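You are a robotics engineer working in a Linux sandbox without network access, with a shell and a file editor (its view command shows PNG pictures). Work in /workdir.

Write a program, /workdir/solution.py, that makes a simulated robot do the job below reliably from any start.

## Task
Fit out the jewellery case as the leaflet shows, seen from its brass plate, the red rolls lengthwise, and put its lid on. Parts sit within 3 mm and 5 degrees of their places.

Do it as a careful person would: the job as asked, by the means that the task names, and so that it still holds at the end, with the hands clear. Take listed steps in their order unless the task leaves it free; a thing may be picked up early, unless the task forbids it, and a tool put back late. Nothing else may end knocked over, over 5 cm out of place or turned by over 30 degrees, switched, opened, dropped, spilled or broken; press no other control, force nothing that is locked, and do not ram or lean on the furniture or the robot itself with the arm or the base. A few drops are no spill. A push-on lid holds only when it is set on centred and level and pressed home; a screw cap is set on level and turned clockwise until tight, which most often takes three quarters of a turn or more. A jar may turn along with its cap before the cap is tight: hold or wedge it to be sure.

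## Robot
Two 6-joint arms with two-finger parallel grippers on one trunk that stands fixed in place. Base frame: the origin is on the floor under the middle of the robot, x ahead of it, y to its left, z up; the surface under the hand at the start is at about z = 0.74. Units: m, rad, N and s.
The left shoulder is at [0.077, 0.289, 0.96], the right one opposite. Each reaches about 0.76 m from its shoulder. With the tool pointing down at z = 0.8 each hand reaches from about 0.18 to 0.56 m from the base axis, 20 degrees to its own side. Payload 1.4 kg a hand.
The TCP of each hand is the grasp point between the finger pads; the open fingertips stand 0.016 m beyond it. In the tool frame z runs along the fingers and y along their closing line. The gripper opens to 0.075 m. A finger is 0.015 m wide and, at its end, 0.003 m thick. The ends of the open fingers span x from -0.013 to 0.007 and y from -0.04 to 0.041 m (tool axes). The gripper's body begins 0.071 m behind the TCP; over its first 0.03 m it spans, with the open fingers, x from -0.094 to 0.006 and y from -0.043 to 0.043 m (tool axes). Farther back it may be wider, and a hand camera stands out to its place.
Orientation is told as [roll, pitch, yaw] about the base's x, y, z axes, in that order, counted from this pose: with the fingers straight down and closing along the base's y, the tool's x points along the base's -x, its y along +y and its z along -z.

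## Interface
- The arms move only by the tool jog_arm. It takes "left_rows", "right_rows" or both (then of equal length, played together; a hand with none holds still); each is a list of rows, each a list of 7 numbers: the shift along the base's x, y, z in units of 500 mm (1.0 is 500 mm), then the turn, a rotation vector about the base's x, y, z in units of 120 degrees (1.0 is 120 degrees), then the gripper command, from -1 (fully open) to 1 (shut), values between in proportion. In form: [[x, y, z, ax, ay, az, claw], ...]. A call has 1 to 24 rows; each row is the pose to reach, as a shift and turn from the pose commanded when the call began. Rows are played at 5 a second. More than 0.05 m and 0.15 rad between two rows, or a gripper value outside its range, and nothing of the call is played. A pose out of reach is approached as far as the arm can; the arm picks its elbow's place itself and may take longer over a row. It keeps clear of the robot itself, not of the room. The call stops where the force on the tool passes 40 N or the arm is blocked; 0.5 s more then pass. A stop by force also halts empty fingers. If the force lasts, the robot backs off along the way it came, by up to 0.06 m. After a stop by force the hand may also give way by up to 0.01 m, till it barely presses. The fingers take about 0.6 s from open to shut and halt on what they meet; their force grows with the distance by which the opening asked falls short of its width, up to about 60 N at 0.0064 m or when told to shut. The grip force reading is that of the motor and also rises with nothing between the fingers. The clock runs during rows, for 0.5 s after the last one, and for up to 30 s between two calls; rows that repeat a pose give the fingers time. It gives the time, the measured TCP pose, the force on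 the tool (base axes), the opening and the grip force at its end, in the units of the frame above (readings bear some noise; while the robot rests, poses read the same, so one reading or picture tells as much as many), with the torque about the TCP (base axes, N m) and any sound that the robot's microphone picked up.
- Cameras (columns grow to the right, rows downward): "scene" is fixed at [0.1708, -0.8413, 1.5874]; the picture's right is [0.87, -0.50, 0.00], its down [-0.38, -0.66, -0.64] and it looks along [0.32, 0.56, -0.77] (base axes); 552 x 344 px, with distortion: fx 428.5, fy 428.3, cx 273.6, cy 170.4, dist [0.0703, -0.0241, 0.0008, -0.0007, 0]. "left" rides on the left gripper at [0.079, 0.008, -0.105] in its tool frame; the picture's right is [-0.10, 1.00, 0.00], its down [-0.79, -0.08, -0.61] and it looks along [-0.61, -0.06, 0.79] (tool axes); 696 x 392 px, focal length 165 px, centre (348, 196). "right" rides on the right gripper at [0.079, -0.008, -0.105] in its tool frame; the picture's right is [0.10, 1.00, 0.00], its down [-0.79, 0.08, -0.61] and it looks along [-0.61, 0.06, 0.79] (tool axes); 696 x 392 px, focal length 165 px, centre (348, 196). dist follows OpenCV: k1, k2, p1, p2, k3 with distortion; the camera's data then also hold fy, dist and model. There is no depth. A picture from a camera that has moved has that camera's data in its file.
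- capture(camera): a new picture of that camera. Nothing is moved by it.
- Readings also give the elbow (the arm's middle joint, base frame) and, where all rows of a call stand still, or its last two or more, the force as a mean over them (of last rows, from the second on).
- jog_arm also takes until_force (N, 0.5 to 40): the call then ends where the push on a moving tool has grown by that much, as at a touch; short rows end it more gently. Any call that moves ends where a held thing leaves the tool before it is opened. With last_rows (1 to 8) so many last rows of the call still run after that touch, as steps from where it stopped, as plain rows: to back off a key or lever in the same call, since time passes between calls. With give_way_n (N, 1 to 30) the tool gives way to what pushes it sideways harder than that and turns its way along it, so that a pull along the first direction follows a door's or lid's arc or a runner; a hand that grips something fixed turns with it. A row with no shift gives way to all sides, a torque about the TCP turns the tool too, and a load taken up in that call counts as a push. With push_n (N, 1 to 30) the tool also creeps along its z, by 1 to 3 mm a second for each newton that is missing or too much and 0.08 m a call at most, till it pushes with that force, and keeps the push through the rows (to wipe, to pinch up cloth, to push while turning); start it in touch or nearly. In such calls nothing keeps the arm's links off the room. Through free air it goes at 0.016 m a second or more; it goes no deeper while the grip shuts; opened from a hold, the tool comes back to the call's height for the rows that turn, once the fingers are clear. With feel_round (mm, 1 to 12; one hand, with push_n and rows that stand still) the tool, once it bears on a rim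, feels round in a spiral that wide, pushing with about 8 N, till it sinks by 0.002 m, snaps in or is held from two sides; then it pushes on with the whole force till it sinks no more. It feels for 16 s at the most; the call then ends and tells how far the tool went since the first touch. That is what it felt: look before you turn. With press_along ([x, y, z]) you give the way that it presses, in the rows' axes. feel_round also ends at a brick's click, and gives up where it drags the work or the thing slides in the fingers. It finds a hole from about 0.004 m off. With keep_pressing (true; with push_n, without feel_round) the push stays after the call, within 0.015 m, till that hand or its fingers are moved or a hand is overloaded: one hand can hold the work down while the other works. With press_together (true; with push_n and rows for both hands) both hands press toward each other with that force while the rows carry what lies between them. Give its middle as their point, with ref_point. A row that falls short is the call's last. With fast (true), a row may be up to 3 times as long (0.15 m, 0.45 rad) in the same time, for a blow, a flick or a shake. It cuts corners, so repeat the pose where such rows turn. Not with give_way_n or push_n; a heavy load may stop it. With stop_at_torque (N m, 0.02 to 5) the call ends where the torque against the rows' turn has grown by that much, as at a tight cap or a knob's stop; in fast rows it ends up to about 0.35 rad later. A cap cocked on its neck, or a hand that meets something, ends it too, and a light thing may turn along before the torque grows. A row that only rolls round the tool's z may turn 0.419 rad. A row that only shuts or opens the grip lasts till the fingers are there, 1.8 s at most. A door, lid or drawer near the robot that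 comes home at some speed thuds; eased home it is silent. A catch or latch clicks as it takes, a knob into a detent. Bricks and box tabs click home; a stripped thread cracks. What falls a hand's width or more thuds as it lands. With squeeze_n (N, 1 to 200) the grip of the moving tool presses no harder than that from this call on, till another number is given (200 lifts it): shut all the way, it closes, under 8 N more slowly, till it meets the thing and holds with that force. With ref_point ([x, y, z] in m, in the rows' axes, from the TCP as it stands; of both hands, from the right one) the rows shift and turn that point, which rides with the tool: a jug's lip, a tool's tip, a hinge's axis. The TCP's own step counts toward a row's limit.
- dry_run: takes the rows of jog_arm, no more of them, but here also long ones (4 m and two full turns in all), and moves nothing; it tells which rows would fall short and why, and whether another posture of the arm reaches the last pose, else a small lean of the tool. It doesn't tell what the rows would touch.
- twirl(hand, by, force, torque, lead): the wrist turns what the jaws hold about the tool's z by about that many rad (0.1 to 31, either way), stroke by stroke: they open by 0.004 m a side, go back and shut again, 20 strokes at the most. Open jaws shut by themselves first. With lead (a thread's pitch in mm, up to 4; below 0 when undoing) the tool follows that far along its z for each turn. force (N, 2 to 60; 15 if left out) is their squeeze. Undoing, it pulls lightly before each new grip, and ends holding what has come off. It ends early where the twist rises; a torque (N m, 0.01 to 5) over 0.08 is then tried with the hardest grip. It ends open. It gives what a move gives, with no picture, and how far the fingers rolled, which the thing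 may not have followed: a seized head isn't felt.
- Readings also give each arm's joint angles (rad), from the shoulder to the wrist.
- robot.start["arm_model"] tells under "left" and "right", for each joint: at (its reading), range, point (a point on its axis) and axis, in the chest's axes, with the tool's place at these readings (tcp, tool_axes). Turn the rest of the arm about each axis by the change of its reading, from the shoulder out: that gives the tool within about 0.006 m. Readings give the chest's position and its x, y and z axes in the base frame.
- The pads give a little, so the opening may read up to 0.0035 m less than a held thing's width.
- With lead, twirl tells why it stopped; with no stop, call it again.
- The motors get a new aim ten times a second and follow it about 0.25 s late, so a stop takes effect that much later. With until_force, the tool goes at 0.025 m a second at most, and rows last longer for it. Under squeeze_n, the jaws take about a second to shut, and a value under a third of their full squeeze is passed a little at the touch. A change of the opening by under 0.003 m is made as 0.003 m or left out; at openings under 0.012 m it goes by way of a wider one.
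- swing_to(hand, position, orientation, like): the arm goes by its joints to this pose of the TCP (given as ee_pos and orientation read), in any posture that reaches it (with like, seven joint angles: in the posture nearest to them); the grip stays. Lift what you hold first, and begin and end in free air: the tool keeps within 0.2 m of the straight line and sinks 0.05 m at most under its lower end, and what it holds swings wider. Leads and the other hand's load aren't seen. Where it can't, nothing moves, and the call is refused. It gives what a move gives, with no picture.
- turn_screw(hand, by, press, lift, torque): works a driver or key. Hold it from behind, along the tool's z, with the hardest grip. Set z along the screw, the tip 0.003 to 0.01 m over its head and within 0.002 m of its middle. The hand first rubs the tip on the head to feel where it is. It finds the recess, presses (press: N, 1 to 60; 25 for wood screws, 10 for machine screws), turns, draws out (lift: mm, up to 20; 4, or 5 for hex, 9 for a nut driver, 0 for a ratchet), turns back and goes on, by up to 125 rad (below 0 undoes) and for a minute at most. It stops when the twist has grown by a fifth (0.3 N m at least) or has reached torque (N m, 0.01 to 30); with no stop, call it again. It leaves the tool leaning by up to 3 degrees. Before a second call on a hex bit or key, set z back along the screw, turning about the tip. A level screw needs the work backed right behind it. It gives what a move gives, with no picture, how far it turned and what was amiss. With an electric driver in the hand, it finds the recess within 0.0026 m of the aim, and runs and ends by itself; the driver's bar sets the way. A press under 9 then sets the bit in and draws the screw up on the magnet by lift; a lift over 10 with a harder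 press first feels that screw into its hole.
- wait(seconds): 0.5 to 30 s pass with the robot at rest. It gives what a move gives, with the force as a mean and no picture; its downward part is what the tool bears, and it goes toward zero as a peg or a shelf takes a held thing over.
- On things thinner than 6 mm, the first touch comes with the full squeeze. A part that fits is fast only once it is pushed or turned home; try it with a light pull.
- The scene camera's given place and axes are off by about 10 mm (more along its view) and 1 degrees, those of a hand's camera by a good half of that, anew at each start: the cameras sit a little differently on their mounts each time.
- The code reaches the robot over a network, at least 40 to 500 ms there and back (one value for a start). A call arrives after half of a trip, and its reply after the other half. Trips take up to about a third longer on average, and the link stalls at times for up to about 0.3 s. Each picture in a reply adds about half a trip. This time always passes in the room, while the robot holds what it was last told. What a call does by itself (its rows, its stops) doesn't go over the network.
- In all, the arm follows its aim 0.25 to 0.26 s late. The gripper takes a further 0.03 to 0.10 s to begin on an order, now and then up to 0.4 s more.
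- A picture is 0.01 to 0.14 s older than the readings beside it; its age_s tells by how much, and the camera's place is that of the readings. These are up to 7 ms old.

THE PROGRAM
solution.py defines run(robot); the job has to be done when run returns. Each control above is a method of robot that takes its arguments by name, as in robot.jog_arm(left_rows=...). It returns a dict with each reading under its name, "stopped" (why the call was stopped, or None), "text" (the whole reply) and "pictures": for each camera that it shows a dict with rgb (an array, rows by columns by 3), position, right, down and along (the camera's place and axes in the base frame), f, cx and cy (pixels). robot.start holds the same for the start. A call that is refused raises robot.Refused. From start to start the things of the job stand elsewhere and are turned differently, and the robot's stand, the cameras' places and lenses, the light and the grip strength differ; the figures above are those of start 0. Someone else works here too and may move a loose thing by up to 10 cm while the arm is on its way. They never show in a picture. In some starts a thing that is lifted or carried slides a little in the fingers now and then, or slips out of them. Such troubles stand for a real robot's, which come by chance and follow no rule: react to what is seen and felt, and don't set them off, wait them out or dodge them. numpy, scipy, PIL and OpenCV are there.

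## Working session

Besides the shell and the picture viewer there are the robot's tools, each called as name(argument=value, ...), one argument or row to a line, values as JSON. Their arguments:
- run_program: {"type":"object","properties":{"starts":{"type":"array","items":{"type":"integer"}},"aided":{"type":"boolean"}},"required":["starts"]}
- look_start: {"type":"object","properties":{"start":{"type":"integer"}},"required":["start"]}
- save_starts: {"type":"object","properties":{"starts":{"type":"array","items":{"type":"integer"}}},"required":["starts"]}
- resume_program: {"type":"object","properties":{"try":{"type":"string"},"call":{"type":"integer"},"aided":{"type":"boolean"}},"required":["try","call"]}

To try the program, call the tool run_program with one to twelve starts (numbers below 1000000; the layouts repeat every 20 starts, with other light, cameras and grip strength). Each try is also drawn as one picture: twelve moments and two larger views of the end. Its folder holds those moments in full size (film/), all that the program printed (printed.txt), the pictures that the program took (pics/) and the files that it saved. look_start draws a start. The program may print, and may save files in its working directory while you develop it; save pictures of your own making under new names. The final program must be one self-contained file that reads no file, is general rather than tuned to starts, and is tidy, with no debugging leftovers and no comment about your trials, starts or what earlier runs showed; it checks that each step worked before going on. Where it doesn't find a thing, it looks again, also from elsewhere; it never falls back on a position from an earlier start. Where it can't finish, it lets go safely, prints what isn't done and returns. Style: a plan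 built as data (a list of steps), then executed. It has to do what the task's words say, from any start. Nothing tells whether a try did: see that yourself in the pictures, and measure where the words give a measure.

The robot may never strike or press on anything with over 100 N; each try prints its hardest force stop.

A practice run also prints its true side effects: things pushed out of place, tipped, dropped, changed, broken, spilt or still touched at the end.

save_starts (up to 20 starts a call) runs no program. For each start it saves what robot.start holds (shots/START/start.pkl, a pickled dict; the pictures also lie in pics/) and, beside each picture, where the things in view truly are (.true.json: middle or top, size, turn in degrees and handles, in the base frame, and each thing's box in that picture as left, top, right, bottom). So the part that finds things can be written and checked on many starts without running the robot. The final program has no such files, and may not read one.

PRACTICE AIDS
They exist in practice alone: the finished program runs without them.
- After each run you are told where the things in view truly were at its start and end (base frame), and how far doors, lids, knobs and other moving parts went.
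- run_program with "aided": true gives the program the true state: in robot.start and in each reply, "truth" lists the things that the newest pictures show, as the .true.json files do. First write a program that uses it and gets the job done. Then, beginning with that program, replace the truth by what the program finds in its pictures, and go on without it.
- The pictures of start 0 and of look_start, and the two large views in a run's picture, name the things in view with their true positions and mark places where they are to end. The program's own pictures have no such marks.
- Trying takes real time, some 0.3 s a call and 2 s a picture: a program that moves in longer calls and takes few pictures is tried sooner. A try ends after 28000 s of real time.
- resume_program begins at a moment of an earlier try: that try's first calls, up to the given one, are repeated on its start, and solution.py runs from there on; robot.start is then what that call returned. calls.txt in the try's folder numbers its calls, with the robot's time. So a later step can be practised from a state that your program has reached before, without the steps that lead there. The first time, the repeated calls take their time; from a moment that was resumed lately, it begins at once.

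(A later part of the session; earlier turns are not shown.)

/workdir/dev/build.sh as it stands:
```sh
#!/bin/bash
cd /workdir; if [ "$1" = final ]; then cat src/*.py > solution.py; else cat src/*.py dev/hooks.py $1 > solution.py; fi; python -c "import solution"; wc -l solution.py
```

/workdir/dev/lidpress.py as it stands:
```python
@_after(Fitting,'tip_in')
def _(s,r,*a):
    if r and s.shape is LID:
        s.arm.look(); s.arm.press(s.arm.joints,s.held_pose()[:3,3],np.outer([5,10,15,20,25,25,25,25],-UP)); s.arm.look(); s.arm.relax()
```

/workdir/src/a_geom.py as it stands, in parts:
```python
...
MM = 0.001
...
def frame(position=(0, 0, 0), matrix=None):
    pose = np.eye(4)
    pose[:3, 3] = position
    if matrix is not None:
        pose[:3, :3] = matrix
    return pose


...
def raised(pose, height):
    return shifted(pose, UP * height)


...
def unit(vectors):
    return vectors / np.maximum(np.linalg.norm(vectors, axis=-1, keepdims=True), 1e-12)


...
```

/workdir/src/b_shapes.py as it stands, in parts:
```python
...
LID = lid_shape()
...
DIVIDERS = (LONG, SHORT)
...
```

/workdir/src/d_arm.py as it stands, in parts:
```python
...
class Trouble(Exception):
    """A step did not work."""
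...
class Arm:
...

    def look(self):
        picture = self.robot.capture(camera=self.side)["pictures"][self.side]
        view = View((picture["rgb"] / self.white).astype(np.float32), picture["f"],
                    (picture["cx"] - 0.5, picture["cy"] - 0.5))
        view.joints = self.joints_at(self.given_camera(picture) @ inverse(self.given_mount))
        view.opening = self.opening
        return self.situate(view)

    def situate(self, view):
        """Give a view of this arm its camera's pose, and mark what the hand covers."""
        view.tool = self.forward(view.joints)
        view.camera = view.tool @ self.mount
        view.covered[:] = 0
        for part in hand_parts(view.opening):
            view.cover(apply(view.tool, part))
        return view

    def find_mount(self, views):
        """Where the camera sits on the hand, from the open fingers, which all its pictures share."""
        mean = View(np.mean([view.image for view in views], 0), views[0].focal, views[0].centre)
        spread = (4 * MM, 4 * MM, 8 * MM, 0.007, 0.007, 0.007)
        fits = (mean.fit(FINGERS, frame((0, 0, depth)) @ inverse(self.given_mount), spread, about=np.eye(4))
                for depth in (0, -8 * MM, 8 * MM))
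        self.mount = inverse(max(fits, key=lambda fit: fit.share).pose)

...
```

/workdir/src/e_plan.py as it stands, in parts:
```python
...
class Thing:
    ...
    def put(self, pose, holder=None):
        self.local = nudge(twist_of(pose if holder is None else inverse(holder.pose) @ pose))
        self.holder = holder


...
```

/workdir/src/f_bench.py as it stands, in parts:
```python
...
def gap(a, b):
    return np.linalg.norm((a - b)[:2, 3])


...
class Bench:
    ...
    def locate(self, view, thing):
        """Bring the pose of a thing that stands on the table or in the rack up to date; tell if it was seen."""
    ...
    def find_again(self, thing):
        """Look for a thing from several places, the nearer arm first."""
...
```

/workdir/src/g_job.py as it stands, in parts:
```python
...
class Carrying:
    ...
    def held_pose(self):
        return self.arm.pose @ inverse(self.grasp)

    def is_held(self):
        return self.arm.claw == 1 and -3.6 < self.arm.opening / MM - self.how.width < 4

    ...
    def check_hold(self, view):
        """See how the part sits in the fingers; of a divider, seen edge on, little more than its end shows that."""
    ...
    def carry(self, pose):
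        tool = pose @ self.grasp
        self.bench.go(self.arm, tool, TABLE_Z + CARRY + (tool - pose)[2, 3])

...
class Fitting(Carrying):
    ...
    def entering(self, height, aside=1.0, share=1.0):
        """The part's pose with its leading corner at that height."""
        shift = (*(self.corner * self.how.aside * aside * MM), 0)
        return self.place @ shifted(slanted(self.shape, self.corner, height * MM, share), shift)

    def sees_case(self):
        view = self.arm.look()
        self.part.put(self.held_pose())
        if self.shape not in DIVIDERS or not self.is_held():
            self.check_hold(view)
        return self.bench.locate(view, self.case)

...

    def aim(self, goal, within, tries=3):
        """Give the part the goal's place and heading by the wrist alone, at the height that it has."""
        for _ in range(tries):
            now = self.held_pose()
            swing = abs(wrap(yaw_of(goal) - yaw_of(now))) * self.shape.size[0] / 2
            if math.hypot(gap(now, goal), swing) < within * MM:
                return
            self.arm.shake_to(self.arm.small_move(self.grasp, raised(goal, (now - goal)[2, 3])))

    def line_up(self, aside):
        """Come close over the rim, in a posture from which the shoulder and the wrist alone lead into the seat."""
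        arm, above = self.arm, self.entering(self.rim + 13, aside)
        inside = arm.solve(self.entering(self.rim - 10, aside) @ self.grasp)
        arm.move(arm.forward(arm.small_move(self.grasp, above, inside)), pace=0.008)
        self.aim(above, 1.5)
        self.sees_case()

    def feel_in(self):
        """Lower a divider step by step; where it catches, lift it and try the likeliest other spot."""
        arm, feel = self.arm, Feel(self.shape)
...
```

```bash
cd /workdir; cat src/c_vision.py src/e_plan.py
```

```text
# ---------------------------------------------------------------- seeing

SAMPLES = np.random.default_rng(0).normal(size=(1500, 6))
SAMPLES[0] = 0


def sample(image, pixels, how=cv2.INTER_CUBIC):
    pixels = pixels.astype(np.float32)
    return cv2.remap(image, pixels[..., 0], pixels[..., 1], how, borderMode=cv2.BORDER_REPLICATE)


def hidden(eye, points, boxes, margin):
    """Which of the points have one of the boxes, grown by the margin, between them and the eye."""
    way = eye - points
    way = np.where(abs(way) < 1e-9, 1e-9, way)[:, None]
    low = (boxes[None, :, 0] - margin - points[:, None]) / way
    high = (boxes[None, :, 1] + margin - points[:, None]) / way
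    enter, leave = np.minimum(low, high).max(2), np.maximum(low, high).min(2)
    return ((enter < leave) & (leave > 0) & (enter < 1)).any(1)


@dataclass
class Sighting:
    pose: np.ndarray
    share: float     # of the edge points in sight, those that the picture bears out
    count: int       # their number
    certainty: np.ndarray = None    # the inverse of the pose's covariance, from the picture alone


class View:
    """One picture of a hand's camera, with the camera's pose and what the hand covers."""

    def __init__(self, image, focal, centre):
        self.image, self.focal, self.centre = image, focal, np.array(centre)
        self.camera, self.tool, self.joints, self.opening = np.eye(4), np.eye(4), None, None
        self.covered = np.zeros(image.shape[:2], np.uint8)
        logs = np.log(cv2.GaussianBlur(image, (0, 0), 0.8) + 8)
        red, blue = logs[..., 0] - logs[..., 1], logs[..., 2] - logs[..., 1]
        self.hue, self.saturation = np.degrees(np.arctan2(blue, red)), np.hypot(red, blue)

    def project(self, points):
        return points[..., :2] / np.maximum(points[..., 2:], 0.005) * self.focal + self.centre

    def pixels(self, points):
        return self.project(apply(inverse(self.camera), points))

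    def cover(self, points):
        hull = cv2.convexHull(np.round(self.pixels(points)).astype(np.int32))
        cv2.fillConvexPoly(self.covered, hull, 1)
        cv2.polylines(self.covered, [hull], True, 1, 6)

    def shows(self, pixels):
        size = np.array(self.covered.shape[::-1])
        index = np.clip(np.round(pixels), 0, size - 1).astype(int)
        return ((pixels > 3) & (pixels < size - 4)).all(-1) & (self.covered[index[..., 1], index[..., 0]] == 0)

    def colour(self, name):
        """For each pixel, from 0 to 1, how well it has that colour."""
        hue, width, least = HUES[name]
        return (np.clip((width - abs(wrap(self.hue - hue, 360))) / 8 + 0.5, 0, 1)
                * np.clip((self.saturation / least - 1) / 0.6 + 0.5, 0, 1)).astype(np.float32)

    def outline(self, shape, local):
        """Edge rows along the outline of the shape's lumps, at a pose in the camera's frame."""
        rings = []
        for lump in shape.lumps:
            pixels = self.project(apply(local, lump))
            order = cv2.convexHull(pixels.astype(np.float32), returnPoints=False)[:, 0]
            order = np.append(order, order[0])
            rings.append((lump[order], pixels[order]))
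        rows = [np.zeros((0, 12))]
        for ring, pixels in rings:
            run = np.append(0, np.cumsum(np.linalg.norm(np.diff(pixels, axis=0), axis=1)))
            at = np.interp(np.linspace(0, run[-1], 90, endpoint=False), run, np.arange(len(run)))
            index = np.minimum(at.astype(int), len(ring) - 2)
            step = ring[index + 1] - ring[index]
            points = ring[index] + (at - index)[:, None] * step
            spots = self.project(apply(local, points))
            free = np.ones(len(points), bool)
            for _, other in rings:
                if other is not pixels:
                    normals = unit(np.diff(other, axis=0)) @ [[0, 1], [-1, 0]]
                    free &= ((spots[:, None] - other[:-1]) * normals).sum(2).min(1) < 0.02
            tint = np.tile(TINTS[shape.colour], (len(points), 1))
            rows.append(np.hstack([points, unit(step), unit(ring.mean(0) - points), tint])[free])
        return np.vstack(rows)

    def edges(self, shape, pose, others):
        """The shape's edges in sight: points in the camera's frame, pixels, inward normals, tints."""
        local = inverse(self.camera) @ pose
        rows = shape.edges[~hidden(inverse(local)[:3, 3], shape.edges[:, :3], shape.boxes, -0.2 * MM)]
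        rows = np.vstack([rows, self.outline(shape, local)])
        for other_pose, boxes in others:
            into = inverse(other_pose)
            rows = rows[~hidden(apply(into, self.camera[:3, 3]), apply(into @ pose, rows[:, :3]), boxes, 0.4 * MM)]
        points = apply(local, rows[:, :3])
        keep = self.shows(self.project(points)) & (points[:, 2] > 0.02)
        rows, points = rows[keep], points[keep]
        pixels = self.project(points)
        along, inward = (self.project(points + rows[:, k:k + 3] @ local[:3, :3].T * 1e-4) - pixels for k in (3, 6))
        normals = unit(along) @ [[0, 1], [-1, 0]]
        return points, pixels, normals * np.sign((normals * inward).sum(1))[:, None], rows[:, 9:]

    def slopes(self, pixels, normals, tints, reach):
        """How steeply each edge's tint rises, every half pixel along its normal."""
        steps = np.arange(-2 * reach - 1.5, 2 * reach + 2) / 2
        spots = pixels[:, None] + steps[:, None] * normals[:, None]
        aside = (normals @ [[0, 1], [-1, 0]])[:, None]
        values = (sum(sample(self.image, spots + k * aside) for k in (-1, 0, 1)) * tints[:, None]).sum(2) / 3
        return (values[:, 3:] - values[:, :-3]) / 1.5

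    def leverage(self, points, normals, about):
        """Pixels along each normal for each shift and turn in the frame about."""
        local = inverse(self.camera) @ about
        slant = -(normals * points[:, :2]).sum(1, keepdims=True) / points[:, 2:]
        pull = np.hstack([normals, slant]) * self.focal / points[:, 2:]
        return np.hstack([pull @ local[:3, :3], np.cross(points - local[:3, 3], pull) @ local[:3, :3]])

    def fit(self, shape, guess, spread, others=(), about=None):
        """Lay the shape's edges on the picture's; spread is the doubt about the guess, in the frame about."""
        about = guess if about is None else about
        rest, spread = inverse(about) @ guess, np.asarray(spread, float)
        twist, bloom, good = np.zeros(6), 0.0, np.zeros(0, bool)
        for scale in (1.0, 0.5, 0.25, 0.12, 0, 0, 0, 0):
            moved = about @ nudge(twist)
            points, pixels, normals, tints = self.edges(shape, moved @ rest, others)
            if len(points) < 8:
                return Sighting(guess, 0.0, 0)
            lever = self.leverage(points, normals, moved)
            if scale:
                twist = twist + self.vote(pixels, normals, tints, lever, twist / spread, spread, scale)
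                continue
            offsets, found = self.nearest_steps(pixels, normals, tints)
            design = np.hstack([lever, np.ones((len(lever), 1))])
            stiff = np.append(0.5 / spread, 3.0) ** 2
            change = np.append(np.zeros(6), bloom)
            for width in (1.2, 0.7, 0.5):
                weights = found / (1 + ((design @ change - offsets) / width) ** 2)
                change = np.linalg.solve(design.T * weights @ design + np.diag(stiff),
                                         design.T * weights @ offsets - stiff * np.append(twist, 0.1))
            good = found & (abs(design @ change - offsets) < 0.7)
            twist, bloom = twist + change[:6], change[6]
        pose = nudge(twist_of(about @ nudge(twist) @ rest))
        return Sighting(pose, float(good.mean()), int(good.sum()), lever[good].T @ lever[good])

    def vote(self, pixels, normals, tints, lever, so_far, spread, scale):
        """Of many trial moves, the one that brings most edges onto a rise of their tint."""
        shifts = (SAMPLES * spread * scale) @ lever.T
        typical = float(np.median(shifts.std(0)))
        if typical < 0.5:
            return np.zeros(6)
        reach = int(min(3 * typical + 3, 60))
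        slopes = np.maximum(self.slopes(pixels, normals, tints, reach) - 1.5, 0)
        proof = ndimage.maximum_filter1d(slopes / (slopes + 8), 2 * int(typical / 4) + 1, axis=1)
        proof = ndimage.gaussian_filter1d(proof, 0.5 + typical / 4, axis=1)
        proof[:, [0, -1]] = 0
        index = np.clip(np.round(2 * (shifts + reach)).astype(int), 0, 4 * reach)
        scores = proof[np.arange(len(pixels)), index].mean(1) - 0.003 * ((so_far + SAMPLES * scale) ** 2).sum(1)
        return SAMPLES[scores.argmax()] * spread * scale

    def nearest_steps(self, pixels, normals, tints, reach=3):
        """How far along its normal each edge really lies, and whether it shows at all."""
        slopes = self.slopes(pixels, normals, tints, reach)
        before, here, after = slopes[:, :-2], slopes[:, 1:-1], slopes[:, 2:]
        steps = np.arange(1 - 2 * reach, 2 * reach) / 2
        peaks = ((here >= before) & (here > after) & (here > 3)) * np.sqrt(abs(here)) * np.exp(-steps ** 2 / 8)
        pick = np.arange(len(pixels)), peaks.argmax(1)
        curve = np.minimum(before[pick] - 2 * here[pick] + after[pick], -1e-6)
        found = peaks[pick] > 0
        return np.where(found, steps[pick[1]] + 0.25 * (before[pick] - after[pick]) / curve, 0), found

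    def candidates(self, shape, low, high, count):
        """The likeliest upright poses of the shape in a rectangle of the table, by its colours."""
        cell, reach = 4 * MM, np.hypot(*shape.size[:2]) / 2 + 0.03
        xs, ys = (np.arange(a - reach, b + reach, cell) for a, b in zip(low, high))
        ground = np.stack([*np.meshgrid(xs, ys, indexing="ij"), np.full((len(xs), len(ys)), TABLE_Z + shape.level)], -1)
        pixels = self.pixels(ground)
        shown = self.shows(pixels)
        names = {patch[0] for patch in shape.paint} - {None}
        maps = {name: (sample(self.colour(name), pixels, cv2.INTER_LINEAR) - 0.3) * shown for name in names}
        ticks = np.arange(-int(reach / cell), int(reach / cell) + 1) * cell / MM
        grid = np.stack(np.meshgrid(ticks, ticks, indexing="ij"), -1)
        yaws = np.arange(0, shape.period - 0.01, 10 * DEG)
        scores = []
        for yaw in yaws:
            local = grid @ rot((0, 0, yaw))[:2, :2]
            marks = {name: np.zeros(grid.shape[:2], bool) for name in names}
            near = np.zeros(grid.shape[:2], bool)
            for colour, x, y, half_x, half_y in shape.paint:
                out = (abs(local - (x, y)) - (half_x, half_y)).max(-1)
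                near |= out < 24
                for name in names:
                    marks[name][out < 0] = name == colour
            total = 0
            for name, mark in marks.items():
                around = near & ~ndimage.binary_dilation(mark, iterations=2)
                kernel = mark / mark.sum() - around / around.sum()
                total = total + cv2.filter2D(maps[name], -1, kernel.astype(np.float32), borderType=cv2.BORDER_CONSTANT)
            scores.append(total / len(names))
        best, turn = np.max(scores, 0), np.argmax(scores, 0)
        best[((ground[..., :2] < low) | (ground[..., :2] > high)).any(-1)] = 0
        found = []
        while len(found) < count and best.max() > 0.25:
            spot = np.unravel_index(best.argmax(), best.shape)
            found.append((float(best[spot]), upright(*ground[spot][:2], TABLE_Z, yaws[turn[spot]])))
            best[np.linalg.norm(ground - ground[spot], axis=-1) < 0.055] = 0
        return found


# ---------------------------------------------------------------- choosing grasps and places

@dataclass(frozen=True)
class Handling:
    """How a kind of part is held; lengths are in mm, angles in degrees."""

    width: float          # between the fingers
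    open_to: float        # on the way to it
    loosen_to: float      # to let go
    squeeze: float        # N
    tip_height: float     # of the fingertips over its underside
    headings: tuple       # of the hand on it
    spots: tuple          # along it, where the hand may hold it to fit it
    other_spots: tuple    # where it may also be held to be brought nearer
    slant: tuple          # along its x and y, so that one corner leads the way into the seat
    aside: tuple          # of its place toward that corner, while that dips in


PAD_HANDLING = Handling(53, 75, 66, 25, 19, (0, 90, 180, 270), (0,), (), (7, 7), (-3, -3))
HANDLING = {
    LONG: Handling(5, 30, 22, 60, 11, (0, 180), (-14, -8, -46), (-74, -60, 0, 14, 46), (1.8, 0), (0, 0)),
    SHORT: Handling(5, 30, 22, 60, 11, (0, 180), (22, -24, -32), (-46, 0), (2.6, 0), (0, 0)),
    LID: Handling(19, 55, 45, 60, 29, tuple(range(0, 360, 15)), (0,), (), (2, 2.8), (2.2, 2.2)),
    RED: PAD_HANDLING, GREEN: PAD_HANDLING, BLUE: PAD_HANDLING,
}
TRUNK_X = 0.172    # the hands keep ahead of the robot's own body
LEANS = (-38, -30, -20, -10, 0, 10, 17, 24, 30, 35, 39, 44)
CAMERA_BODY = corners((-22, -22, -24), (22, 22, 2)) * MM


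@dataclass(eq=False)
class Thing:
    """A thing on the table; one that stands in another keeps its pose relative to that."""

    shape: Shape
    local: np.ndarray
    holder: "Thing" = None

    @property
    def pose(self):
        return self.local if self.holder is None else self.holder.pose @ self.local

    def put(self, pose, holder=None):
        self.local = nudge(twist_of(pose if holder is None else inverse(holder.pose) @ pose))
        self.holder = holder


@dataclass
class Transfer:
    """One arm takes a part by a grasp (the tool's pose on it) to its seat, or to a spot on the table."""

    arm: Arm
    cost: float
    grasp: np.ndarray
    approach: np.ndarray
    seat: np.ndarray = None
    spot: np.ndarray = None


def alike(shape, pose):
    """The poses in which the shape looks the same."""
    return [pose @ upright(0, 0, 0, turn) for turn in np.arange(0, 2 * math.pi - 0.01, shape.period)]


def grasps(shape, fitting):
    """(cost, grasp, approach) for the ways to hold a part, either to fit it or only to bring it nearer.

    A far part may be approached a little askew; it squares up as the fingers shut.
    """
    how = HANDLING[shape]
    spots, skews = how.spots, [(0, 0)]
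    if not fitting and shape is not LID:
        spots = how.spots + how.other_spots
        skews += [(0, roll) for roll in (-5, 5, -10, 10, -15, 15)]
        skews += [(twist, roll) for twist in (-12, 12) for roll in (0, -7, 7) if shape.lumps]
    for heading, (rank, spot), lean, (twist, roll) in itertools.product(how.headings, enumerate(spots), LEANS, skews):
        pinch = rot((0, 0, heading * DEG)) @ (spot, 0, how.tip_height + 7) * MM
        cost = ((lean - 10) / (22 if fitting else 30)) ** 2 + (abs(lean) > 30) + 0.3 * min(rank, 3)
        cost += abs(roll) / 2 + abs(twist) / 6 + (abs(math.cos(heading * DEG)) if shape is LID else 0)
        turns = tool_turn(heading * DEG, lean * DEG), tool_turn((heading + twist) * DEG, lean * DEG, roll * DEG)
        yield cost, *(frame(pinch - turn[:, 2] * (TIP - 7 * MM), turn) for turn in turns)


def leading_corner(shape, seat, grasp):
    """The signs of x and y of the corner that goes in first: a pad's toward the case's middle, else the camera's."""
    toward = apply(inverse(seat), (1 * MM, 0, 0)) if shape.lumps else apply(grasp, (0.08, 0.001, -0.1))
    return np.where(toward[:2] < 0, -1.0, 1.0)


def slanted(shape, corner, height, share=1.0):
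    """A part's pose over its seat, with a share of its slant and its leading corner at that height."""
    slant = np.array(HANDLING[shape].slant) * corner * share * DEG
    turn = rot((-slant[1], slant[0], 0))
    return frame(UP * (height - turn[2, :2] @ (corner * shape.size[:2] / 2)), turn)


def strain(arm, tool):
    """A cost for working at this pose, from how near the arm is to its limits there and a little above."""
    margin = arm.margin(tool)
    if margin > 0.06:
        margin = min(margin, arm.margin(raised(tool, 0.06)))
    return math.inf if margin <= 0.06 else (0.15 / margin) ** 2


def clearance(points, things):
    """The least distance from the points to any of the things."""
    least = math.inf
    for thing in things:
        local, boxes = apply(inverse(thing.pose), points)[:, None], thing.shape.boxes
        least = min(least, np.linalg.norm(local - np.clip(local, boxes[:, 0], boxes[:, 1]), axis=2).min())
    return least


def crowding(arm, tool, opening, things):
    """A cost for how near the open hand comes to the table and the things."""
    clouds = hand_parts(opening) + [apply(arm.mount, CAMERA_BODY)]
    points = [apply(tool, ((cloud[:, None] + cloud) / 2).reshape(-1, 3)) for cloud in clouds]
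    room = min(clearance(np.vstack(points), things), np.vstack(points[2:])[:, 2].min() - TABLE_Z,
               np.vstack(points[:2])[:, 2].min() - TABLE_Z + 6 * MM, np.vstack(points)[:, 0].min() - TRUNK_X)
    return 12 * max(1 - room / (14 * MM), 0) ** 2


def seat_options(arms, shape, seat, case, neighbours):
    """Every way to hold a part over its seat, the easiest first."""
    options = []
    for arm, turned, (cost, grasp, _) in itertools.product(arms, alike(shape, seat), grasps(shape, True)):
        tool = case.pose @ turned @ grasp
        cost += strain(arm, tool) / 2
        if cost < math.inf:
            entering = slanted(shape, leading_corner(shape, turned, grasp), 5 * MM, 1.3)
            cost += strain(arm, case.pose @ turned @ entering @ grasp) / 2
        if cost < math.inf:
            tips = apply(tool, [(0, side * HANDLING[shape].loosen_to * MM / 2, TIP) for side in (-1, 1)])
            cost += 1.5 * (clearance(tips, neighbours) < 6 * MM)
            options.append(Transfer(arm, cost, grasp, grasp, seat=turned))
    return sorted(options, key=lambda option: option.cost)


def with_pick(options, shape, pose, things, keep):
    """The best few of the options, with the cost of taking the part at this pose added."""
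    reached = sorted((replace(option, cost=option.cost + strain(option.arm, pose @ option.approach)) for option in options),
                     key=lambda option: option.cost)
    near = [thing for thing in things if np.linalg.norm((thing.pose - pose)[:2, 3]) < 0.32]
    best = []
    for option in reached:
        if option.cost == math.inf or len(best) == keep and option.cost >= best[-1].cost:
            break
        option.cost += crowding(option.arm, pose @ option.approach, HANDLING[shape].open_to * MM, near)
        best = sorted(best + [option], key=lambda option: option.cost)[:keep]
    return best


def free_spots(shape, things, area):
    """(cost, pose) for the places within the area (low and high x, y) where the part can stand free."""
    low, high = area
    rim = np.array(list(itertools.product(np.linspace(-0.5, 0.5, 9), (-0.5, 0, 0.5), (0.2,)))) * shape.size
    for x, y, yaw in itertools.product(np.arange(low[0] + 0.01, high[0], 0.03), np.arange(low[1], high[1], 0.03),
                                       np.arange(0, shape.period - 0.01, 22.5 * DEG)):
        pose = upright(x, y, TABLE_Z, yaw)
        points = apply(pose, rim)
        if (points[:, :2] > low).all() and (points[:, :2] < high).all():
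            room = clearance(points, things)
            if room > 16 * MM:
                yield (20 * MM / room) ** 2, pose


def shunning(options, failed):
    """The options, dearer where they are like a transfer that has failed."""
    return [replace(option, cost=option.cost + 2 * sum(
        bad.arm is option.arm and abs(bad.grasp - option.grasp).max() < 0.2 for bad in failed)) for option in options]


def plan_transfer(arms, part, seat, case, things, area, failed):
    """The easiest way to bring a part to its seat: straight there, or first to a spot that suits better."""
    shape, others = part.shape, [thing for thing in things if thing is not part]
    pads = [thing for thing in others if thing.holder is case and thing.shape.lumps]
    options = seat_options(arms, shape, seat, case, pads)
    turn = yaw_of(inverse(case.pose) @ part.pose)
    straight = [replace(option, cost=option.cost + 0.12 * abs(wrap(yaw_of(option.seat) - turn))) for option in options]
    best = min(with_pick(shunning(straight, failed), shape, part.pose, others, 1), default=None)
    limit = best.cost - 3.5 if best else math.inf
    if not options or limit < options[0].cost + 1:
        return best
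    takes = [take for arm in arms for take in with_pick(
        shunning([Transfer(arm, *way) for way in grasps(shape, False)], failed), shape, part.pose, others, 8)]
    handy = [option for option in options if option.cost < options[0].cost + 1.2][:24]
    for cost, spot in sorted(free_spots(shape, others, area), key=lambda entry: entry[0]):
        puts = [replace(take, cost=take.cost + cost + strain(take.arm, turned @ take.grasp), spot=turned)
                for take in takes if take.cost + cost + options[0].cost < limit for turned in alike(shape, spot)]
        put = min(puts, key=lambda option: option.cost, default=None)
        if put is None or put.cost + options[0].cost >= limit:
            continue
        put.cost += crowding(put.arm, put.spot @ put.grasp, HANDLING[shape].open_to * MM, others)
        for onward in with_pick(handy, shape, spot, others, 1):
            if put.cost + onward.cost < limit:
                best, limit = put, put.cost + onward.cost - 0.15
    return best
```

```bash
cd /workdir; cat src/f_bench.py dev/hooks.py; cat dev/seg.py dev/show.py dev/t5.py
```

```text
# ---------------------------------------------------------------- where the things are

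WORK_AREA = np.array([(0.15, -0.76), (0.82, 0.4)])
ROUGH = np.array([8 * MM, 8 * MM, 12 * MM, 0.05, 0.05, 0.1])         # doubts: before the arms are calibrated,
FOUND = np.array([7 * MM, 7 * MM, 2 * MM, 0.01, 0.01, 0.1])          # about a thing found by its colour,
KNOWN = np.array([3 * MM, 3 * MM, 2 * MM, 0.008, 0.008, 0.025])      # about one that was seen before,
ENDWISE = np.array([5 * MM, 1e-5, 5 * MM, 1e-4, 1e-4, 1e-4])         # and about a divider whose long edges fit


def is_good(fit, share=0.75):
    return fit.share >= share and fit.count >= 30


def rolls_lie_along(view, pose):
    """Whether the top of a red pad at this pose changes less along its x than across it."""
    ticks = np.linspace(-17, 17, 18) * MM
    pixels = view.pixels(apply(pose, np.stack([*np.meshgrid(ticks, ticks, indexing="ij"), np.full((18, 18), 32 * MM)], -1)))
    light = np.ma.masked_array(np.log(sample(view.image, pixels, cv2.INTER_LINEAR).sum(2) + 20), ~view.shows(pixels))
    return bool(light.mean(1).std() < light.mean(0).std())


def search(view, shape, area, spread, others=()):
    """The sightings of the shape, standing upright in that part of the table."""
    found = []
    for _, pose in view.candidates(shape, *area, 4):
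        fits = [view.fit(shape, pose @ upright(0, 0, 0, turn), spread, others)
                for turn in np.arange(0, shape.period - 0.01, math.pi / 2)]
        fits = [fit for fit in fits if is_good(fit) and (shape is not RED or rolls_lie_along(view, fit.pose))]
        found += sorted(fits, key=weight_of)[-1:]
    return found


def weight_of(fit):
    return fit.count * fit.share ** 4


def gap(a, b):
    return np.linalg.norm((a - b)[:2, 3])


def likeliest(fits, count):
    """The poses of the places where most of the sightings agree."""
    poses = []
    while fits and len(poses) < count:
        groups = [[other for other in fits if gap(fit.pose, other.pose) < 0.02] for fit in fits]
        poses.append(max(max(groups, key=lambda group: sum(map(weight_of, group))), key=weight_of).pose)
        fits = [fit for fit in fits if gap(fit.pose, poses[-1]) > 0.045]
    return poses


def brass_on_wall(view, case, side):
    """How much more brass the middle of a long wall shows than its flanks, and how many pixels tell so."""
    grid = np.stack(np.meshgrid(np.linspace(-45, 45, 31), [side * 70.0], np.linspace(6, 16, 5), indexing="ij"), -1)[:, 0] * MM
    pixels = view.pixels(apply(case, grid))
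    middle = abs(grid[:, 0, 0]) < 11 * MM
    if side * apply(inverse(case), view.camera[:3, 3])[1] < 0.09 or not view.shows(pixels[middle]).all():
        return 0.0, 0.0
    brass = sample(view.colour("brass"), pixels, cv2.INTER_LINEAR)
    area = cv2.contourArea(cv2.convexHull(pixels[middle].reshape(-1, 2).astype(np.float32)))
    return float(brass[middle].mean() - brass[abs(grid[:, 0, 0]) > 22 * MM].mean()), area


def vantage(arm, target, distance, heading, lean=0.0, roll=0.0):
    """A pose from which the hand's camera sees the target; heading counts from the arm's own direction."""
    bearing = math.atan2(*(target - arm.model.base)[1::-1])
    for outward in np.arange(0, 1.0, 0.05):
        turn = rot(outward * np.array([math.sin(bearing), -math.cos(bearing), 0])) @ tool_turn(bearing + heading, lean, roll)
        pose = frame(target - turn @ (arm.mount[:3, 3] + distance * unit(np.array([-0.22, 0, 1]))), turn)
        pose = raised(pose, max(TABLE_Z + 0.11 - pose[2, 3], 0))
        if arm.margin(pose) > 0.12:
            return pose
    return None


class Bench:
    """The two arms, and what they know of the things on the table."""

    def __init__(self, robot):
        self.arms = self.left, self.right = [Arm(robot, "left"), Arm(robot, "right")]
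        self.parked = set()
        self.things, self.case, self.rack = [], None, None
        self.area = WORK_AREA          # the part of the table that the things show to be there
        self.front = 0.42              # hands and parts turn on the robot's side of this x
        self.case_views = []

    def park(self, arm):
        if arm not in self.parked:
            outward = np.sign(arm.model.base[1])
            arm.travel(frame((0.24, outward * 0.52, TABLE_Z + 0.22), tool_turn(outward * 0.6)), TABLE_Z + 0.16, self.front)
            self.parked.add(arm)

    def go(self, arm, pose, height=TABLE_Z + 0.11):
        """Take one arm to a pose, with the other one out of its way."""
        for other in self.arms:
            if other is not arm:
                self.park(other)
        self.parked.discard(arm)
        arm.travel(pose, height, self.front)

    def look_from(self, arm, poses):
        for pose in poses:
            if pose is not None and arm.margin(pose) > 0.03:
                self.go(arm, pose)
                yield arm.look()

    def overview(self, arm, shift=0.0):
        spots = (0.26, 0.08) if arm is self.left else (-0.1, -0.3, -0.5)
        return self.look_from(arm, [frame((0.37 + abs(shift), y + shift, TABLE_Z + 0.23), tool_turn(0, 0.15)) for y in spots])

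    def calibrate(self):
        """Look at the table from above and at a large thing from several sides; return the views."""
        views = {}
        for arm, landmark in ((self.left, RACK), (self.right, CASE)):
            views[arm] = list(self.overview(arm))
            for pose in likeliest([fit for view in views[arm] for fit in search(view, landmark, WORK_AREA, ROUGH)], 1):
                angles = ((-1.1, 0.1, 0.0), (-0.3, 0.45, -0.25), (0.4, 0.45, 0.25), (1.1, 0.1, 0.0))
                views[arm] += self.look_from(arm, [vantage(arm, pose[:3, 3], 0.25, *angle) for angle in angles])
            arm.find_mount(views[arm])
        calibrate(self.arms, [(arm, view, shape, fit) for arm in self.arms for view in map(arm.situate, views[arm])
                              for shape in (CASE, LID, RACK)
                              for fit in sorted(search(view, shape, WORK_AREA, ROUGH), key=weight_of)[-1:]
                              if is_good(fit, 0.82)])
        return [arm.situate(view) for arm in self.arms for view in views[arm]]

    def survey(self, wanted):
        """Find so many things of each shape."""
        views, sightings = self.calibrate(), {shape: [] for shape in wanted}
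        for shift in (0.05, -0.05, None):
            for view, shape in itertools.product(views, wanted):
                fits = search(view, shape, WORK_AREA, FOUND)
                sightings[shape] += fits
                self.case_views += [(view, fit.pose) for fit in fits if shape is CASE]
            poses = {shape: likeliest(sightings[shape], count) for shape, count in wanted.items()}
            missing = [shape.name for shape, count in wanted.items() if len(poses[shape]) < count]
            if not missing:
                break
            if shift is None:
                raise Trouble("not found: " + ", ".join(missing))
            views = [view for arm in self.arms for view in self.overview(arm, shift)]
        self.things = [Thing(shape, pose) for shape in wanted for pose in poses[shape]]
        self.case, self.rack = (next(thing for thing in self.things if thing.shape is shape) for shape in (CASE, RACK))
        self.things += [Thing(shape, pose, self.rack) for shape, pose in RACKED]
        places = np.array([thing.pose[:2, 3] for thing in self.things])
        self.area = np.array([places.min(0) - 0.02, (self.case.pose[0, 3] + 0.06, places[:, 1].max() + 0.03)])
        self.front = min(self.case.pose[0, 3] - 0.03, 0.45)

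    def face_case(self):
        """Turn the case's frame so that its brass plate is at -y."""
        for angles in ((0.0, 0.6), (-1.0, 0.5), (1.0, 0.5), None):
            proof = 0.0
            for view, pose in self.case_views:
                if gap(pose, self.case.pose) < 0.02:
                    for side in (-1, 1):
                        brass, area = brass_on_wall(view, pose, side)
                        proof -= side * np.sign(pose[:3, 0] @ self.case.pose[:3, 0]) * (brass - 0.2) * area
            if abs(proof) > 8:
                self.case.put(self.case.pose @ upright(0, 0, 0, 0 if proof > 0 else math.pi))
                return
            if angles is None:
                raise Trouble("the brass plate was not seen")
            for view in self.look_from(self.right, [vantage(self.right, self.case.pose[:3, 3], 0.25, *angles)]):
                if self.locate(view, self.case):
                    self.case_views.append((view, self.case.pose))

    def screens(self, thing):
        """What may hide parts of the thing."""
        return [(other.pose, other.shape.boxes) for other in self.things
                if other is not thing and gap(other.pose, thing.pose) < 0.16 and thing is not self.rack]

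    def locate(self, view, thing):
        """Bring the pose of a thing that stands on the table or in the rack up to date; tell if it was seen."""
        if thing.holder is self.rack and not self.locate(view, self.rack):
            return False
        shape, others = thing.shape, self.screens(thing)
        if thing is self.rack:
            shape = rack_shape([(other.shape, other.local) for other in self.things if other.holder is thing])
        fits = [view.fit(shape, thing.pose, KNOWN, others)]
        if shape.colour == "beech":
            fits.append(view.fit(shape, view.fit(cross_edges(shape), fits[0].pose, ENDWISE, others).pose, KNOWN / 3, others))
            fits = [max(fits, key=weight_of)]
        if not is_good(fits[0], 0.66 if shape is CASE else 0.8) or shape is RED and not rolls_lie_along(view, fits[0].pose):
            fits = [fit for fit in fits if is_good(fit, 0.6) and shape is not RED]
            if thing.holder is None:
                twins = [other for other in self.things if other.shape is shape and other is not thing]
                fits += [fit for fit in search(view, shape, thing.pose[:2, 3] + [[-0.13], [0.13]], FOUND, others)
                         if all(gap(fit.pose, twin.pose) > 0.03 for twin in twins)]
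        if fits:
            poses = alike(shape, max(fits, key=weight_of).pose)
            thing.put(max(poses, key=lambda pose: pose[:3, 0] @ thing.pose[:3, 0]), thing.holder)
        return bool(fits)

    def find_again(self, thing):
        """Look for a thing from several places, the nearer arm first."""
        target = thing.pose[:3, 3]
        for arm in sorted(self.arms, key=lambda arm: np.linalg.norm(arm.model.base - target)):
            poses = [vantage(arm, target, 0.3, heading) for heading in (0.0, -0.8, 0.8)]
            if any(self.locate(view, thing) for view in self.look_from(arm, poses)):
                return
        raise Trouble(f"the {thing.shape.name} is not to be found")


# ======== development hooks
import pickle as _pk, sys as _sys, time as _time, traceback as _tb
_L=dict(views=[],fits=[],cur=None,n=0,truth={}); _F=open('dev.txt','w'); _print=print
np.set_printoptions(suppress=True,precision=1,linewidth=200)
def dlog(*a): _print(*a,file=_F,flush=True)
def print(*a):
    dlog('##',*a)
    if not str(a[0]).startswith('Done'): _print(f"[{_L['n']}]",' '.join(map(str,a))[:150])
def _f6(T): t=twist_of(T); return '[%.1f %.1f %.1f | %.1f %.1f %.1f]'%(*(t[:3]*1e3),*(t[3:]/DEG))
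def _who(skip=2):
    f=_sys._getframe(skip); n=[]
    while f and len(n)<2:
        if f.f_code.co_name not in ('w','play','follow','move','dip','<genexpr>','travel','go','<lambda>'): n.append(f.f_code.co_name)
        f=f.f_back
    return '<'.join(n)
class _Rob:
    def __init__(s,r): s._r=r
    def __getattr__(s,k):
        v=getattr(s._r,k)
        if k not in ('jog_arm','capture','swing_to','wait'): return v
        def w(**kw):
            rep=v(**kw); _L['n']+=1; _L['rep']=rep
            if rep.get('stopped'): dlog('STOP',rep['stopped'])
            for l in rep.get('text','').split('\n'):
                if 'sound' in l or 'heard' in l or 'reach' in l: dlog('   TEXT',l[:200])
            return rep
        return w
def _after(cls,name):
    def deco(fn):
        old=getattr(cls,name)
        def w(self,*a,**k):
            r=old(self,*a,**k); fn(self,r,*a,**k); return r
        setattr(cls,name,w)
    return deco
@_after(Fitting,'__init__')
def _(s,r,*a): _L['cur']=s; dlog('=====',s.shape.name,'cpu %.0f'%_time.process_time())
@_after(Fitting,'plan')
def _(s,r): r=s.transfer; dlog('plan',r.arm.side,'cost %.1f'%r.cost,'lean',split_turn(r.approach[:3,:3])[1][:2]/DEG,'head %.0f'%(split_turn(r.approach[:3,:3])[0]/DEG),'part',_f6(s.part.pose),'spot',r.spot is not None and _f6(r.spot))
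@_after(Arm,'play')
def _(s,r,cmds):
    c=_L['cur']; x=_f6(frame(s.pose[:3,3],s.pose[:3,:3]@TOOL_DOWN))
    if c and c.arm is s: x='off '+_f6(c.offset())+' h %.1f %.1f'%tuple(c.heights()) if c.grasp is not None else 'tip %s'%(apply(inverse(c.part.pose)@s.pose,(0,0,TIP))*1e3)
    dlog(_L['n'],_who(),s.side[0],x,'F',np.round(s.reply[s.side+'_wrist_force']).astype(int),'w %.1f'%(s.opening*1e3))
@_after(Arm,'look')
def _(s,v):
    v.n=_L['n']; v.side=s.side; v.white=s.white; _L['views'].append(v); c=_L['cur']; x=''; T=_L['rep'].get('truth') or []
    v.truth=T
    for t in T:
        if 'walnut' in t['name']: _L['truth']['case']=upright(*t['centre'][:2],0.74,t['yaw']*DEG)
    if c and 'case' in _L['truth']:
        key=c.shape.name.split()[0]; ts=[t for t in T if key in t['name'].split() and 'centre' in t]
        if ts:
            ref=c.held_pose() if c.grasp is not None else c.part.pose
            t=min(ts,key=lambda t:np.linalg.norm(t['centre']-ref[:3,3])); S=_L['truth']['case']@c.seat
            x='TRUE centre %s yaw %.0f tilt %s'%((apply(inverse(S),t['centre'])-(0,0,c.shape.size[2]/2))*1e3,wrap(t['yaw']*DEG-yaw_of(S),c.shape.period)/DEG,t.get('tilt'))
    dlog(_L['n'],'look',_who(),x)
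@_after(View,'fit')
def _(s,r,shape,guess,spread,others=(),about=None):
    c=_L['cur']
    if not hasattr(s,'n'): dlog('mount',r.share,_f6(r.pose@inverse(guess))); return
    if c is None: return
    _L['fits'].append(dict(n=s.n,name=shape.name,guess=guess,spread=np.array(spread),others=list(others),about=about,pose=r.pose,share=r.share,px=s.edges(shape,r.pose,others)[1].astype(np.float32),who=_who()))
    if 'search' in _who() and r.share<0.6: return
    dlog('     fit',shape.name,'%.2f/%d'%(r.share,r.count),'d',_f6(inverse(guess)@r.pose),*(('off',_f6(inverse(c.case.pose@c.seat)@r.pose)) if shape is c.shape and gap(r.pose,c.case.pose)<.1 else ()))
@_after(Feel,'learn')
def _(s,r,off,caught,drift):
    w=s.weights; _L['c']=_L.get('c','')+('X' if caught else '.')
    dlog(_L['n'],'  FEEL','CAUGHT' if caught else 'free',_f6(off),'err y-,y+,x',(w@s.outs)[[1,3,5]],'z',(w@s.ups)[[0,2]])
def _res(s,r,*a): dlog('RESULT',s.shape.name[:5],r,_L.pop('c',''),'h %.1f %.1f'%tuple(s.heights()))
_after(Fitting,'feel_in')(_res); _after(Fitting,'tip_in')(_res)
@_after(Fitting,'standing_out')
def _(s,r): dlog('RESULT out %.1f'%r)
@_after(Bench,'face_case')
def _(s,r):
    for a in s.arms: dlog(a.side,a.offsets*1e3,_f6(a.skew))
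    for t in s.things: dlog(t.shape.name,_f6(t.pose))
    dlog('brass',[(sd*int(np.sign(p[:3,0]@s.case.pose[:3,0])),round(b,2),round(a)) for v,p in s.case_views for sd in (-1,1) for b,a in [brass_on_wall(v,p,sd)] if a])
_run=run
def run(robot):
    try: _run(_Rob(robot))
    except Exception: dlog(_tb.format_exc()); _print(_tb.format_exc()[-500:])
    dlog('cpu',_time.process_time())
    _pk.dump(dict(fits=_L['fits'],views={v.n:dict(side=v.side,white=v.white,camera=v.camera,tool=v.tool,opening=v.opening,truth=v.truth,joints=v.joints) for v in _L['views']}),open('dev.pkl','wb'))
import sys,re
r,s=sys.argv[1].split('_'); L=open(f'/workdir/runs/{int(r):03d}_start{s}/dev.txt').read().split('\n'); a,b=int(sys.argv[2]),int(sys.argv[3]); n=0; fits=len(sys.argv)>4; sw=''
for l in L:
    m=re.match(r'(\d+) ',l)
    if m: n=int(m.group(1))
    if a<=n<=b:
        if l.startswith('  sway'): sw=l; continue
        if l.startswith('     fit') and not fits: continue
        l=re.sub(r' w [\d.]+$','',l) if 'grip' not in l else l
        print(re.sub(r'<\w+ ([lr]) off',r' \1',l).strip()[:150]+sw); sw=''
from lib import *
from PIL import Image
SH={s.name:s for s in (CASE,LID,LONG,SHORT,RACK,RED,GREEN,BLUE)}
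def rundata(run): return pickle.load(open(f'runs/{run}/dev.pkl','rb'))
def getview(run,D,n):
    k=sorted(D['views']).index(n); fs=sorted(f for f in glob.glob(f'runs/{run}/pics/*.png') if not os.path.basename(f).startswith('000')); d=D['views'][n]
    v=View((np.array(Image.open(fs[k]).convert('RGB'))/d['white']).astype(np.float32),165.4,(347.5,195.5)); v.__dict__.update(d)
    for part in hand_parts(v.opening): v.cover(apply(v.tool,part))
    return v
def rname(a): r,s=a.split('_'); return f'{int(r):03d}_start{s}'
if __name__=='__main__':
    ims=[]; box=(228,0,468,200); S=2.2; cols=3; raw=False
    for a in sys.argv[1:]:
        if a=='wide': box=(108,0,588,260); S=1.5; cols=2
        elif a=='big': S=3.2; cols=2
        elif a=='raw': raw=True
        elif '_' in a: run=rname(a); D=rundata(run)
        else:
            n=int(a); v=getview(run,D,n); F={}
            for f in D['fits']:
                if f['n']==n and f['share']>=F.get(f['name'],f)['share'] and not raw: F[f['name']]=f
            ims.append(draw(v.image*1.25,[f['px'] for f in F.values()],box,S,text=f'{run} {n} '+' '.join(f"{k[:5]} {f['share']:.2f}" for k,f in F.items())))
    mont(ims,'v/a.png',cols=min(cols,len(ims)))
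from lib import *
class R: pass
P=PITCH
SE=[(LONG,0,0,0),(SHORT,-P,0,90),(SHORT,P,0,90),(GREEN,0,P,0),(RED,-2*P,P,0),(RED,2*P,P,0),(BLUE,-2*P,-P,0),(BLUE,2*P,-P,0),(LID,0,0,0)]
for s in map(int,sys.argv[1:]):
    r=R(); r.start=pickle.load(open(f'shots/{s}/start.pkl','rb')); arms=[Arm(r,h) for h in('left','right')]
    things=[Thing(NAMES[t['name']] if 'rack' not in t['name'] else replace(RACK,boxes=RACK.boxes[:1]),tpose(t)) for t in layout(s) if t['name'] in NAMES]; case=[t for t in things if t.shape is CASE][0]
    xy=np.array([t.pose[:2,3] for t in things]); area=(xy.min(0)-0.02,np.array([case.pose[0,3]+0.06,xy[:,1].max()+0.03])); out=[]; t0=time.time()
    for sh,x,y,yaw in SE:
        seat=upright(x,y,LEDGE if sh is LID else FLOOR,yaw*DEG); c=[t for t in things if t.shape is sh and t.holder is None]
        if not c: out.append('?'); continue
        part=c[0]; o=''
        for k in range(4):
            tr=plan_transfer(arms,part,seat,case,things,area,[])
            if tr is None: o+='NONE'; break
            l=split_turn(tr.approach[:3,:3])[1]/DEG; o+=f"{tr.arm.side[0].upper()}{-l[1]:.0f}"+(f"r{l[0]:.0f}" if abs(l[0])>3 else '')+(f"({tr.cost:.0f})" if tr.cost>3.5 else '')
            if tr.spot is None: break
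            part.put(tr.spot)
        part.put(case.pose@seat,case); out.append(o)
    print(s,f'{time.time()-t0:.0f}s',*out,flush=True)
```

```bash
cd /workdir; cat dev/t8.py; for r in 010_start5 010_start8 010_start9 010_start14 011_start5; do echo == $r; awk '/===== lid/{f=1} f' runs/$r/dev.txt | grep -E "carry|look|fit case|##" | cut -c1-140 | head -20; done
```

```text
from show import *
for run in ['010_start9','010_start8']:
    D=rundata(run); seen=set()
    for f in D['fits']:
        if f['name']=='case' and f['n'] not in seen and any(len(b)==2 and b[1][1][2]>0.045 for p,b in f['others']):
            seen.add(f['n'])
            if len(seen)>6: break
            v=getview(run,D,f['n']); r=v.fit(CASE,f['guess'],KNOWN,[(p,LID.boxes if len(b)==2 else b) for p,b in f['others']])
            t=twist_of(inverse(f['guess'])@r.pose); print(run,f['n'],'%.2f/%d'%(r.share,r.count),(t[:3]*1e3).round(1),(t[3:]/DEG).round(1))
== 010_start5
== 010_start8
464 look approach<run TRUE centre [ -43.9 -219.   -21.4] yaw 82 tilt 0
471 look take<run TRUE centre [ -50.6 -216.1   25.6] yaw 82 tilt 1
473 carry<hover r off [-2.4 1.4 49.5 | -3.1 -2.3 -0.1] h 41.8 57.2 F [-5 -1 -4] w 18.8
474 look sees_case<hover TRUE centre [-4.1 -0.4 47.6] yaw 0 tilt 3
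     fit case 0.92/76 d [-0.6 0.5 -1.3 | 1.3 -0.5 -0.3]
477 look sees_case<ease_in TRUE centre [-3.7  2.5 20.6] yaw 0 tilt 3
     fit case 0.45/18 d [-0.4 -5.5 -0.4 | 0.2 -0.0 0.1]
503 look standing_out<is_home TRUE centre [-1.   0.1  1.6] yaw 0 tilt 0
     fit case 0.00/0 d [0.0 0.0 0.0 | 0.0 0.0 0.0]
## Trying again: the lid is not home
505 look approach<run TRUE centre [-1.   0.1  1.6] yaw 0 tilt 0
512 look take<run TRUE centre [ 0.1  1.  50.6] yaw 0 tilt 0
513 carry<hover r off [-6.0 3.0 51.8 | -3.0 -1.4 -0.3] h 45.8 57.8 F [-2  0 -1] w 18.8
514 look sees_case<hover TRUE centre [-6.1  6.9 48.6] yaw 0 tilt 3
     fit case 0.87/34 d [0.6 3.7 0.3 | 0.4 0.0 -0.4]
517 look sees_case<ease_in TRUE centre [-5.7  2.8 21.6] yaw 0 tilt 4
     fit case 0.51/20 d [0.0 -4.4 -0.1 | -0.1 0.0 0.2]
540 look standing_out<is_home TRUE centre [-0.   0.   1.6] yaw 1 tilt 0
     fit case 0.83/10 d [0.0 0.9 0.0 | -0.0 0.0 -0.1]
## Done: fit the lid
== 010_start9
454 look approach<run TRUE centre [229.7  31.1 -21.4] yaw -9 tilt 0
461 look take<run TRUE centre [227.2  24.2  23.6] yaw -9 tilt 1
462 carry<hover r off [-2.4 5.0 48.3 | -3.2 -2.5 0.7] h 40.3 56.4 F [-3 -1 -3] w 18.9
463 look sees_case<hover TRUE centre [-2.7  4.2 45.6] yaw 1 tilt 3
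     fit case 0.40/16 d [-1.6 -2.9 0.1 | -0.2 0.0 1.5]
     fit case 0.62/13 d [0.0 -6.1 1.0 | -0.1 0.1 5.4]
     fit case 0.65/11 d [12.0 -1.5 -1.4 | -0.1 -0.1 -0.4]
464 carry<hover r off [7.0 -56.9 82.0 | -3.6 -2.4 -0.4] h 73.6 90.4 F [-2 -1 -3] w 18.9
465 look sees_case<hover TRUE centre [  5.9 -58.6  77.6] yaw 0 tilt 3
     fit case 1.00/22 d [-0.4 0.7 0.6 | -0.0 0.4 0.3]
## Trying again: the case is not where it was
466 carry<set_down r off [205.9 65.1 12.4 | 0.4 0.3 86.7] h 12.9 12.0 F [-2 -1 -2] w 18.9
467 look set_down<put_aside TRUE centre [206.1  65.8   9.6] yaw 87 tilt 1
474 look approach<run TRUE centre [206.9  63.7 -21.4] yaw 87 tilt 0
480 look take<run TRUE centre [205.2  66.9  24.6] yaw 87 tilt 1
481 carry<hover r off [-0.7 4.0 49.7 | -3.5 -2.7 0.7] h 40.8 58.7 F [-3 -2 -2] w 18.9
482 look sees_case<hover TRUE centre [-1.8  3.1 46.6] yaw 1 tilt 4
     fit case 0.45/28 d [-0.5 -3.7 0.2 | 0.2 0.0 0.3]
     fit case 0.61/20 d [0.6 -4.0 0.5 | -0.1 -0.0 -2.6]
483 carry<hover r off [3.4 -55.7 81.8 | -3.2 -2.3 -0.4] h 74.0 89.6 F [-4 -1 -4] w 18.9
== 010_start14
== 011_start5awk: fatal: cannot open file `runs/011_start5/dev.txt' for reading: No such file or directory
```

```bash
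cd /workdir; python - <<'E'
p='src/g_job.py'; s=open(p).read()
a=s.index('    def sees_case(self):'); b=s.index('    def aim(self')
s=s[:a]+'''    def look(self):
        view = self.arm.look()
        self.part.put(self.held_pose())
        if self.shape not in DIVIDERS or not self.is_held():
            self.check_hold(view)
        return view

    def hover(self):
        """Bring the part over its seat, wherever the case stands now; where it hides the case, look past it."""
        past = raised(frame(-0.055 * unit((self.grasp @ self.arm.mount)[:3, 3] * (1, 1, 0))), 0.035)
        for _ in range(4):
            above = self.entering(self.rim + 32)
            for pose in [above @ past] if self.shape is LID else [above, above @ past]:
                self.carry(pose)
                if self.bench.locate(self.look(), self.case):
                    break
            else:
                self.bench.find_again(self.case)
                self.carry(self.entering(self.rim + 32))
            if gap(above, self.entering(self.rim + 32)) < 10 * MM:
                return
        raise Trouble("the case does not stay where it was seen")

'''+s[b:]
s=s.replace('''        self.aim(above, 1.5)
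        self.sees_case()
''','''        self.aim(above, 1.5)
        view = self.look()
        if self.shape is not LID:
            self.bench.locate(view, self.case)
''')
open(p,'w').write(s)
E
bash dev/build.sh dev/lidpress.py; (python dev/t5.py 0 1 2 3 4 5 6 7 8 9 > /tmp/a.txt 2>&1 & python dev/t5.py 10 11 12 13 14 15 16 17 18 19 > /tmp/b.txt 2>&1; wait; cat /tmp/a.txt /tmp/b.txt)
```

```text
1675 solution.py
0 1s L24R10 R-0(4) R24(7) R39 R10 R17 R10 R17 R30
1 1s L30r10(7)R10 R30 L-30(6) R17 R10 R17 R17 R17 R17
2 3s L30R17 R24(6) L-10(5)R17 R17 R-10 L44R17 R17 L10R24 R30
3 2s L10r15(10)R10 L24(6) L-0r-5(9)R10 R10 R-10 R30 R10 R17 R17
4 2s R44r-6(8)R10 L-0(4)R17 R44(10)R10 R10 R-10 R10 R10 R30 R10
5 2s L10R10 L24(5) L-0R17 R30 R24 R24 R10 R17 R17
6 2s L30(7) L-0(4)R24 L-0(4)R17 R17 R24 R17 R30 R17 R17
7 2s L17R10 L-0R10 L10(4)R17 R17 R10 L44r-8(9)R24 R17 R17 R44(4)
8 2s L17R17 L10(4)R17 L10(5)R24 R17 R10 R44(4) R10 R17 R10
9 1s L10R10 L-0R17 L-0R17 R17 R-0 R10 R10 R10 R10
10 1s R39r-5(6)R10 R24 R35(4) R10 R10 R17 R10 R10 R30
11 2s R30r-10(8)R10 R30(7) R39(10) R17 R10 R17 R10 R10 R24
12 1s L30R10 R-0 R-20(7) R24 R17 R10 R10 R10 R10
13 1s L17R24 L-0(4)R17 L10(4)R17 R39 R24 R24 R24 R17 R30
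14 1s L17R10 R-0 L17(5)R17 R30 R10 R10 R10 R17 R10
15 1s R39(5)R17 R39(9) R44(10) R39(4) R10 R24 R10 R24 R17
16 1s L44(5) L17R10 L44(4) R24 R10 R10 R10 R39(4) R10
17 2s L17R17 L-0R17 L-0R17 L44R17 R10 R30 R17 R17 R44(5)
18 1s R44(5)R17 R30(7) R39(9) R17 R24 R17 R24 R35(4) R44(5)
19 2s R24R10 R30(6) R30(6) R24 R24 R30 R17 R10 R17
```

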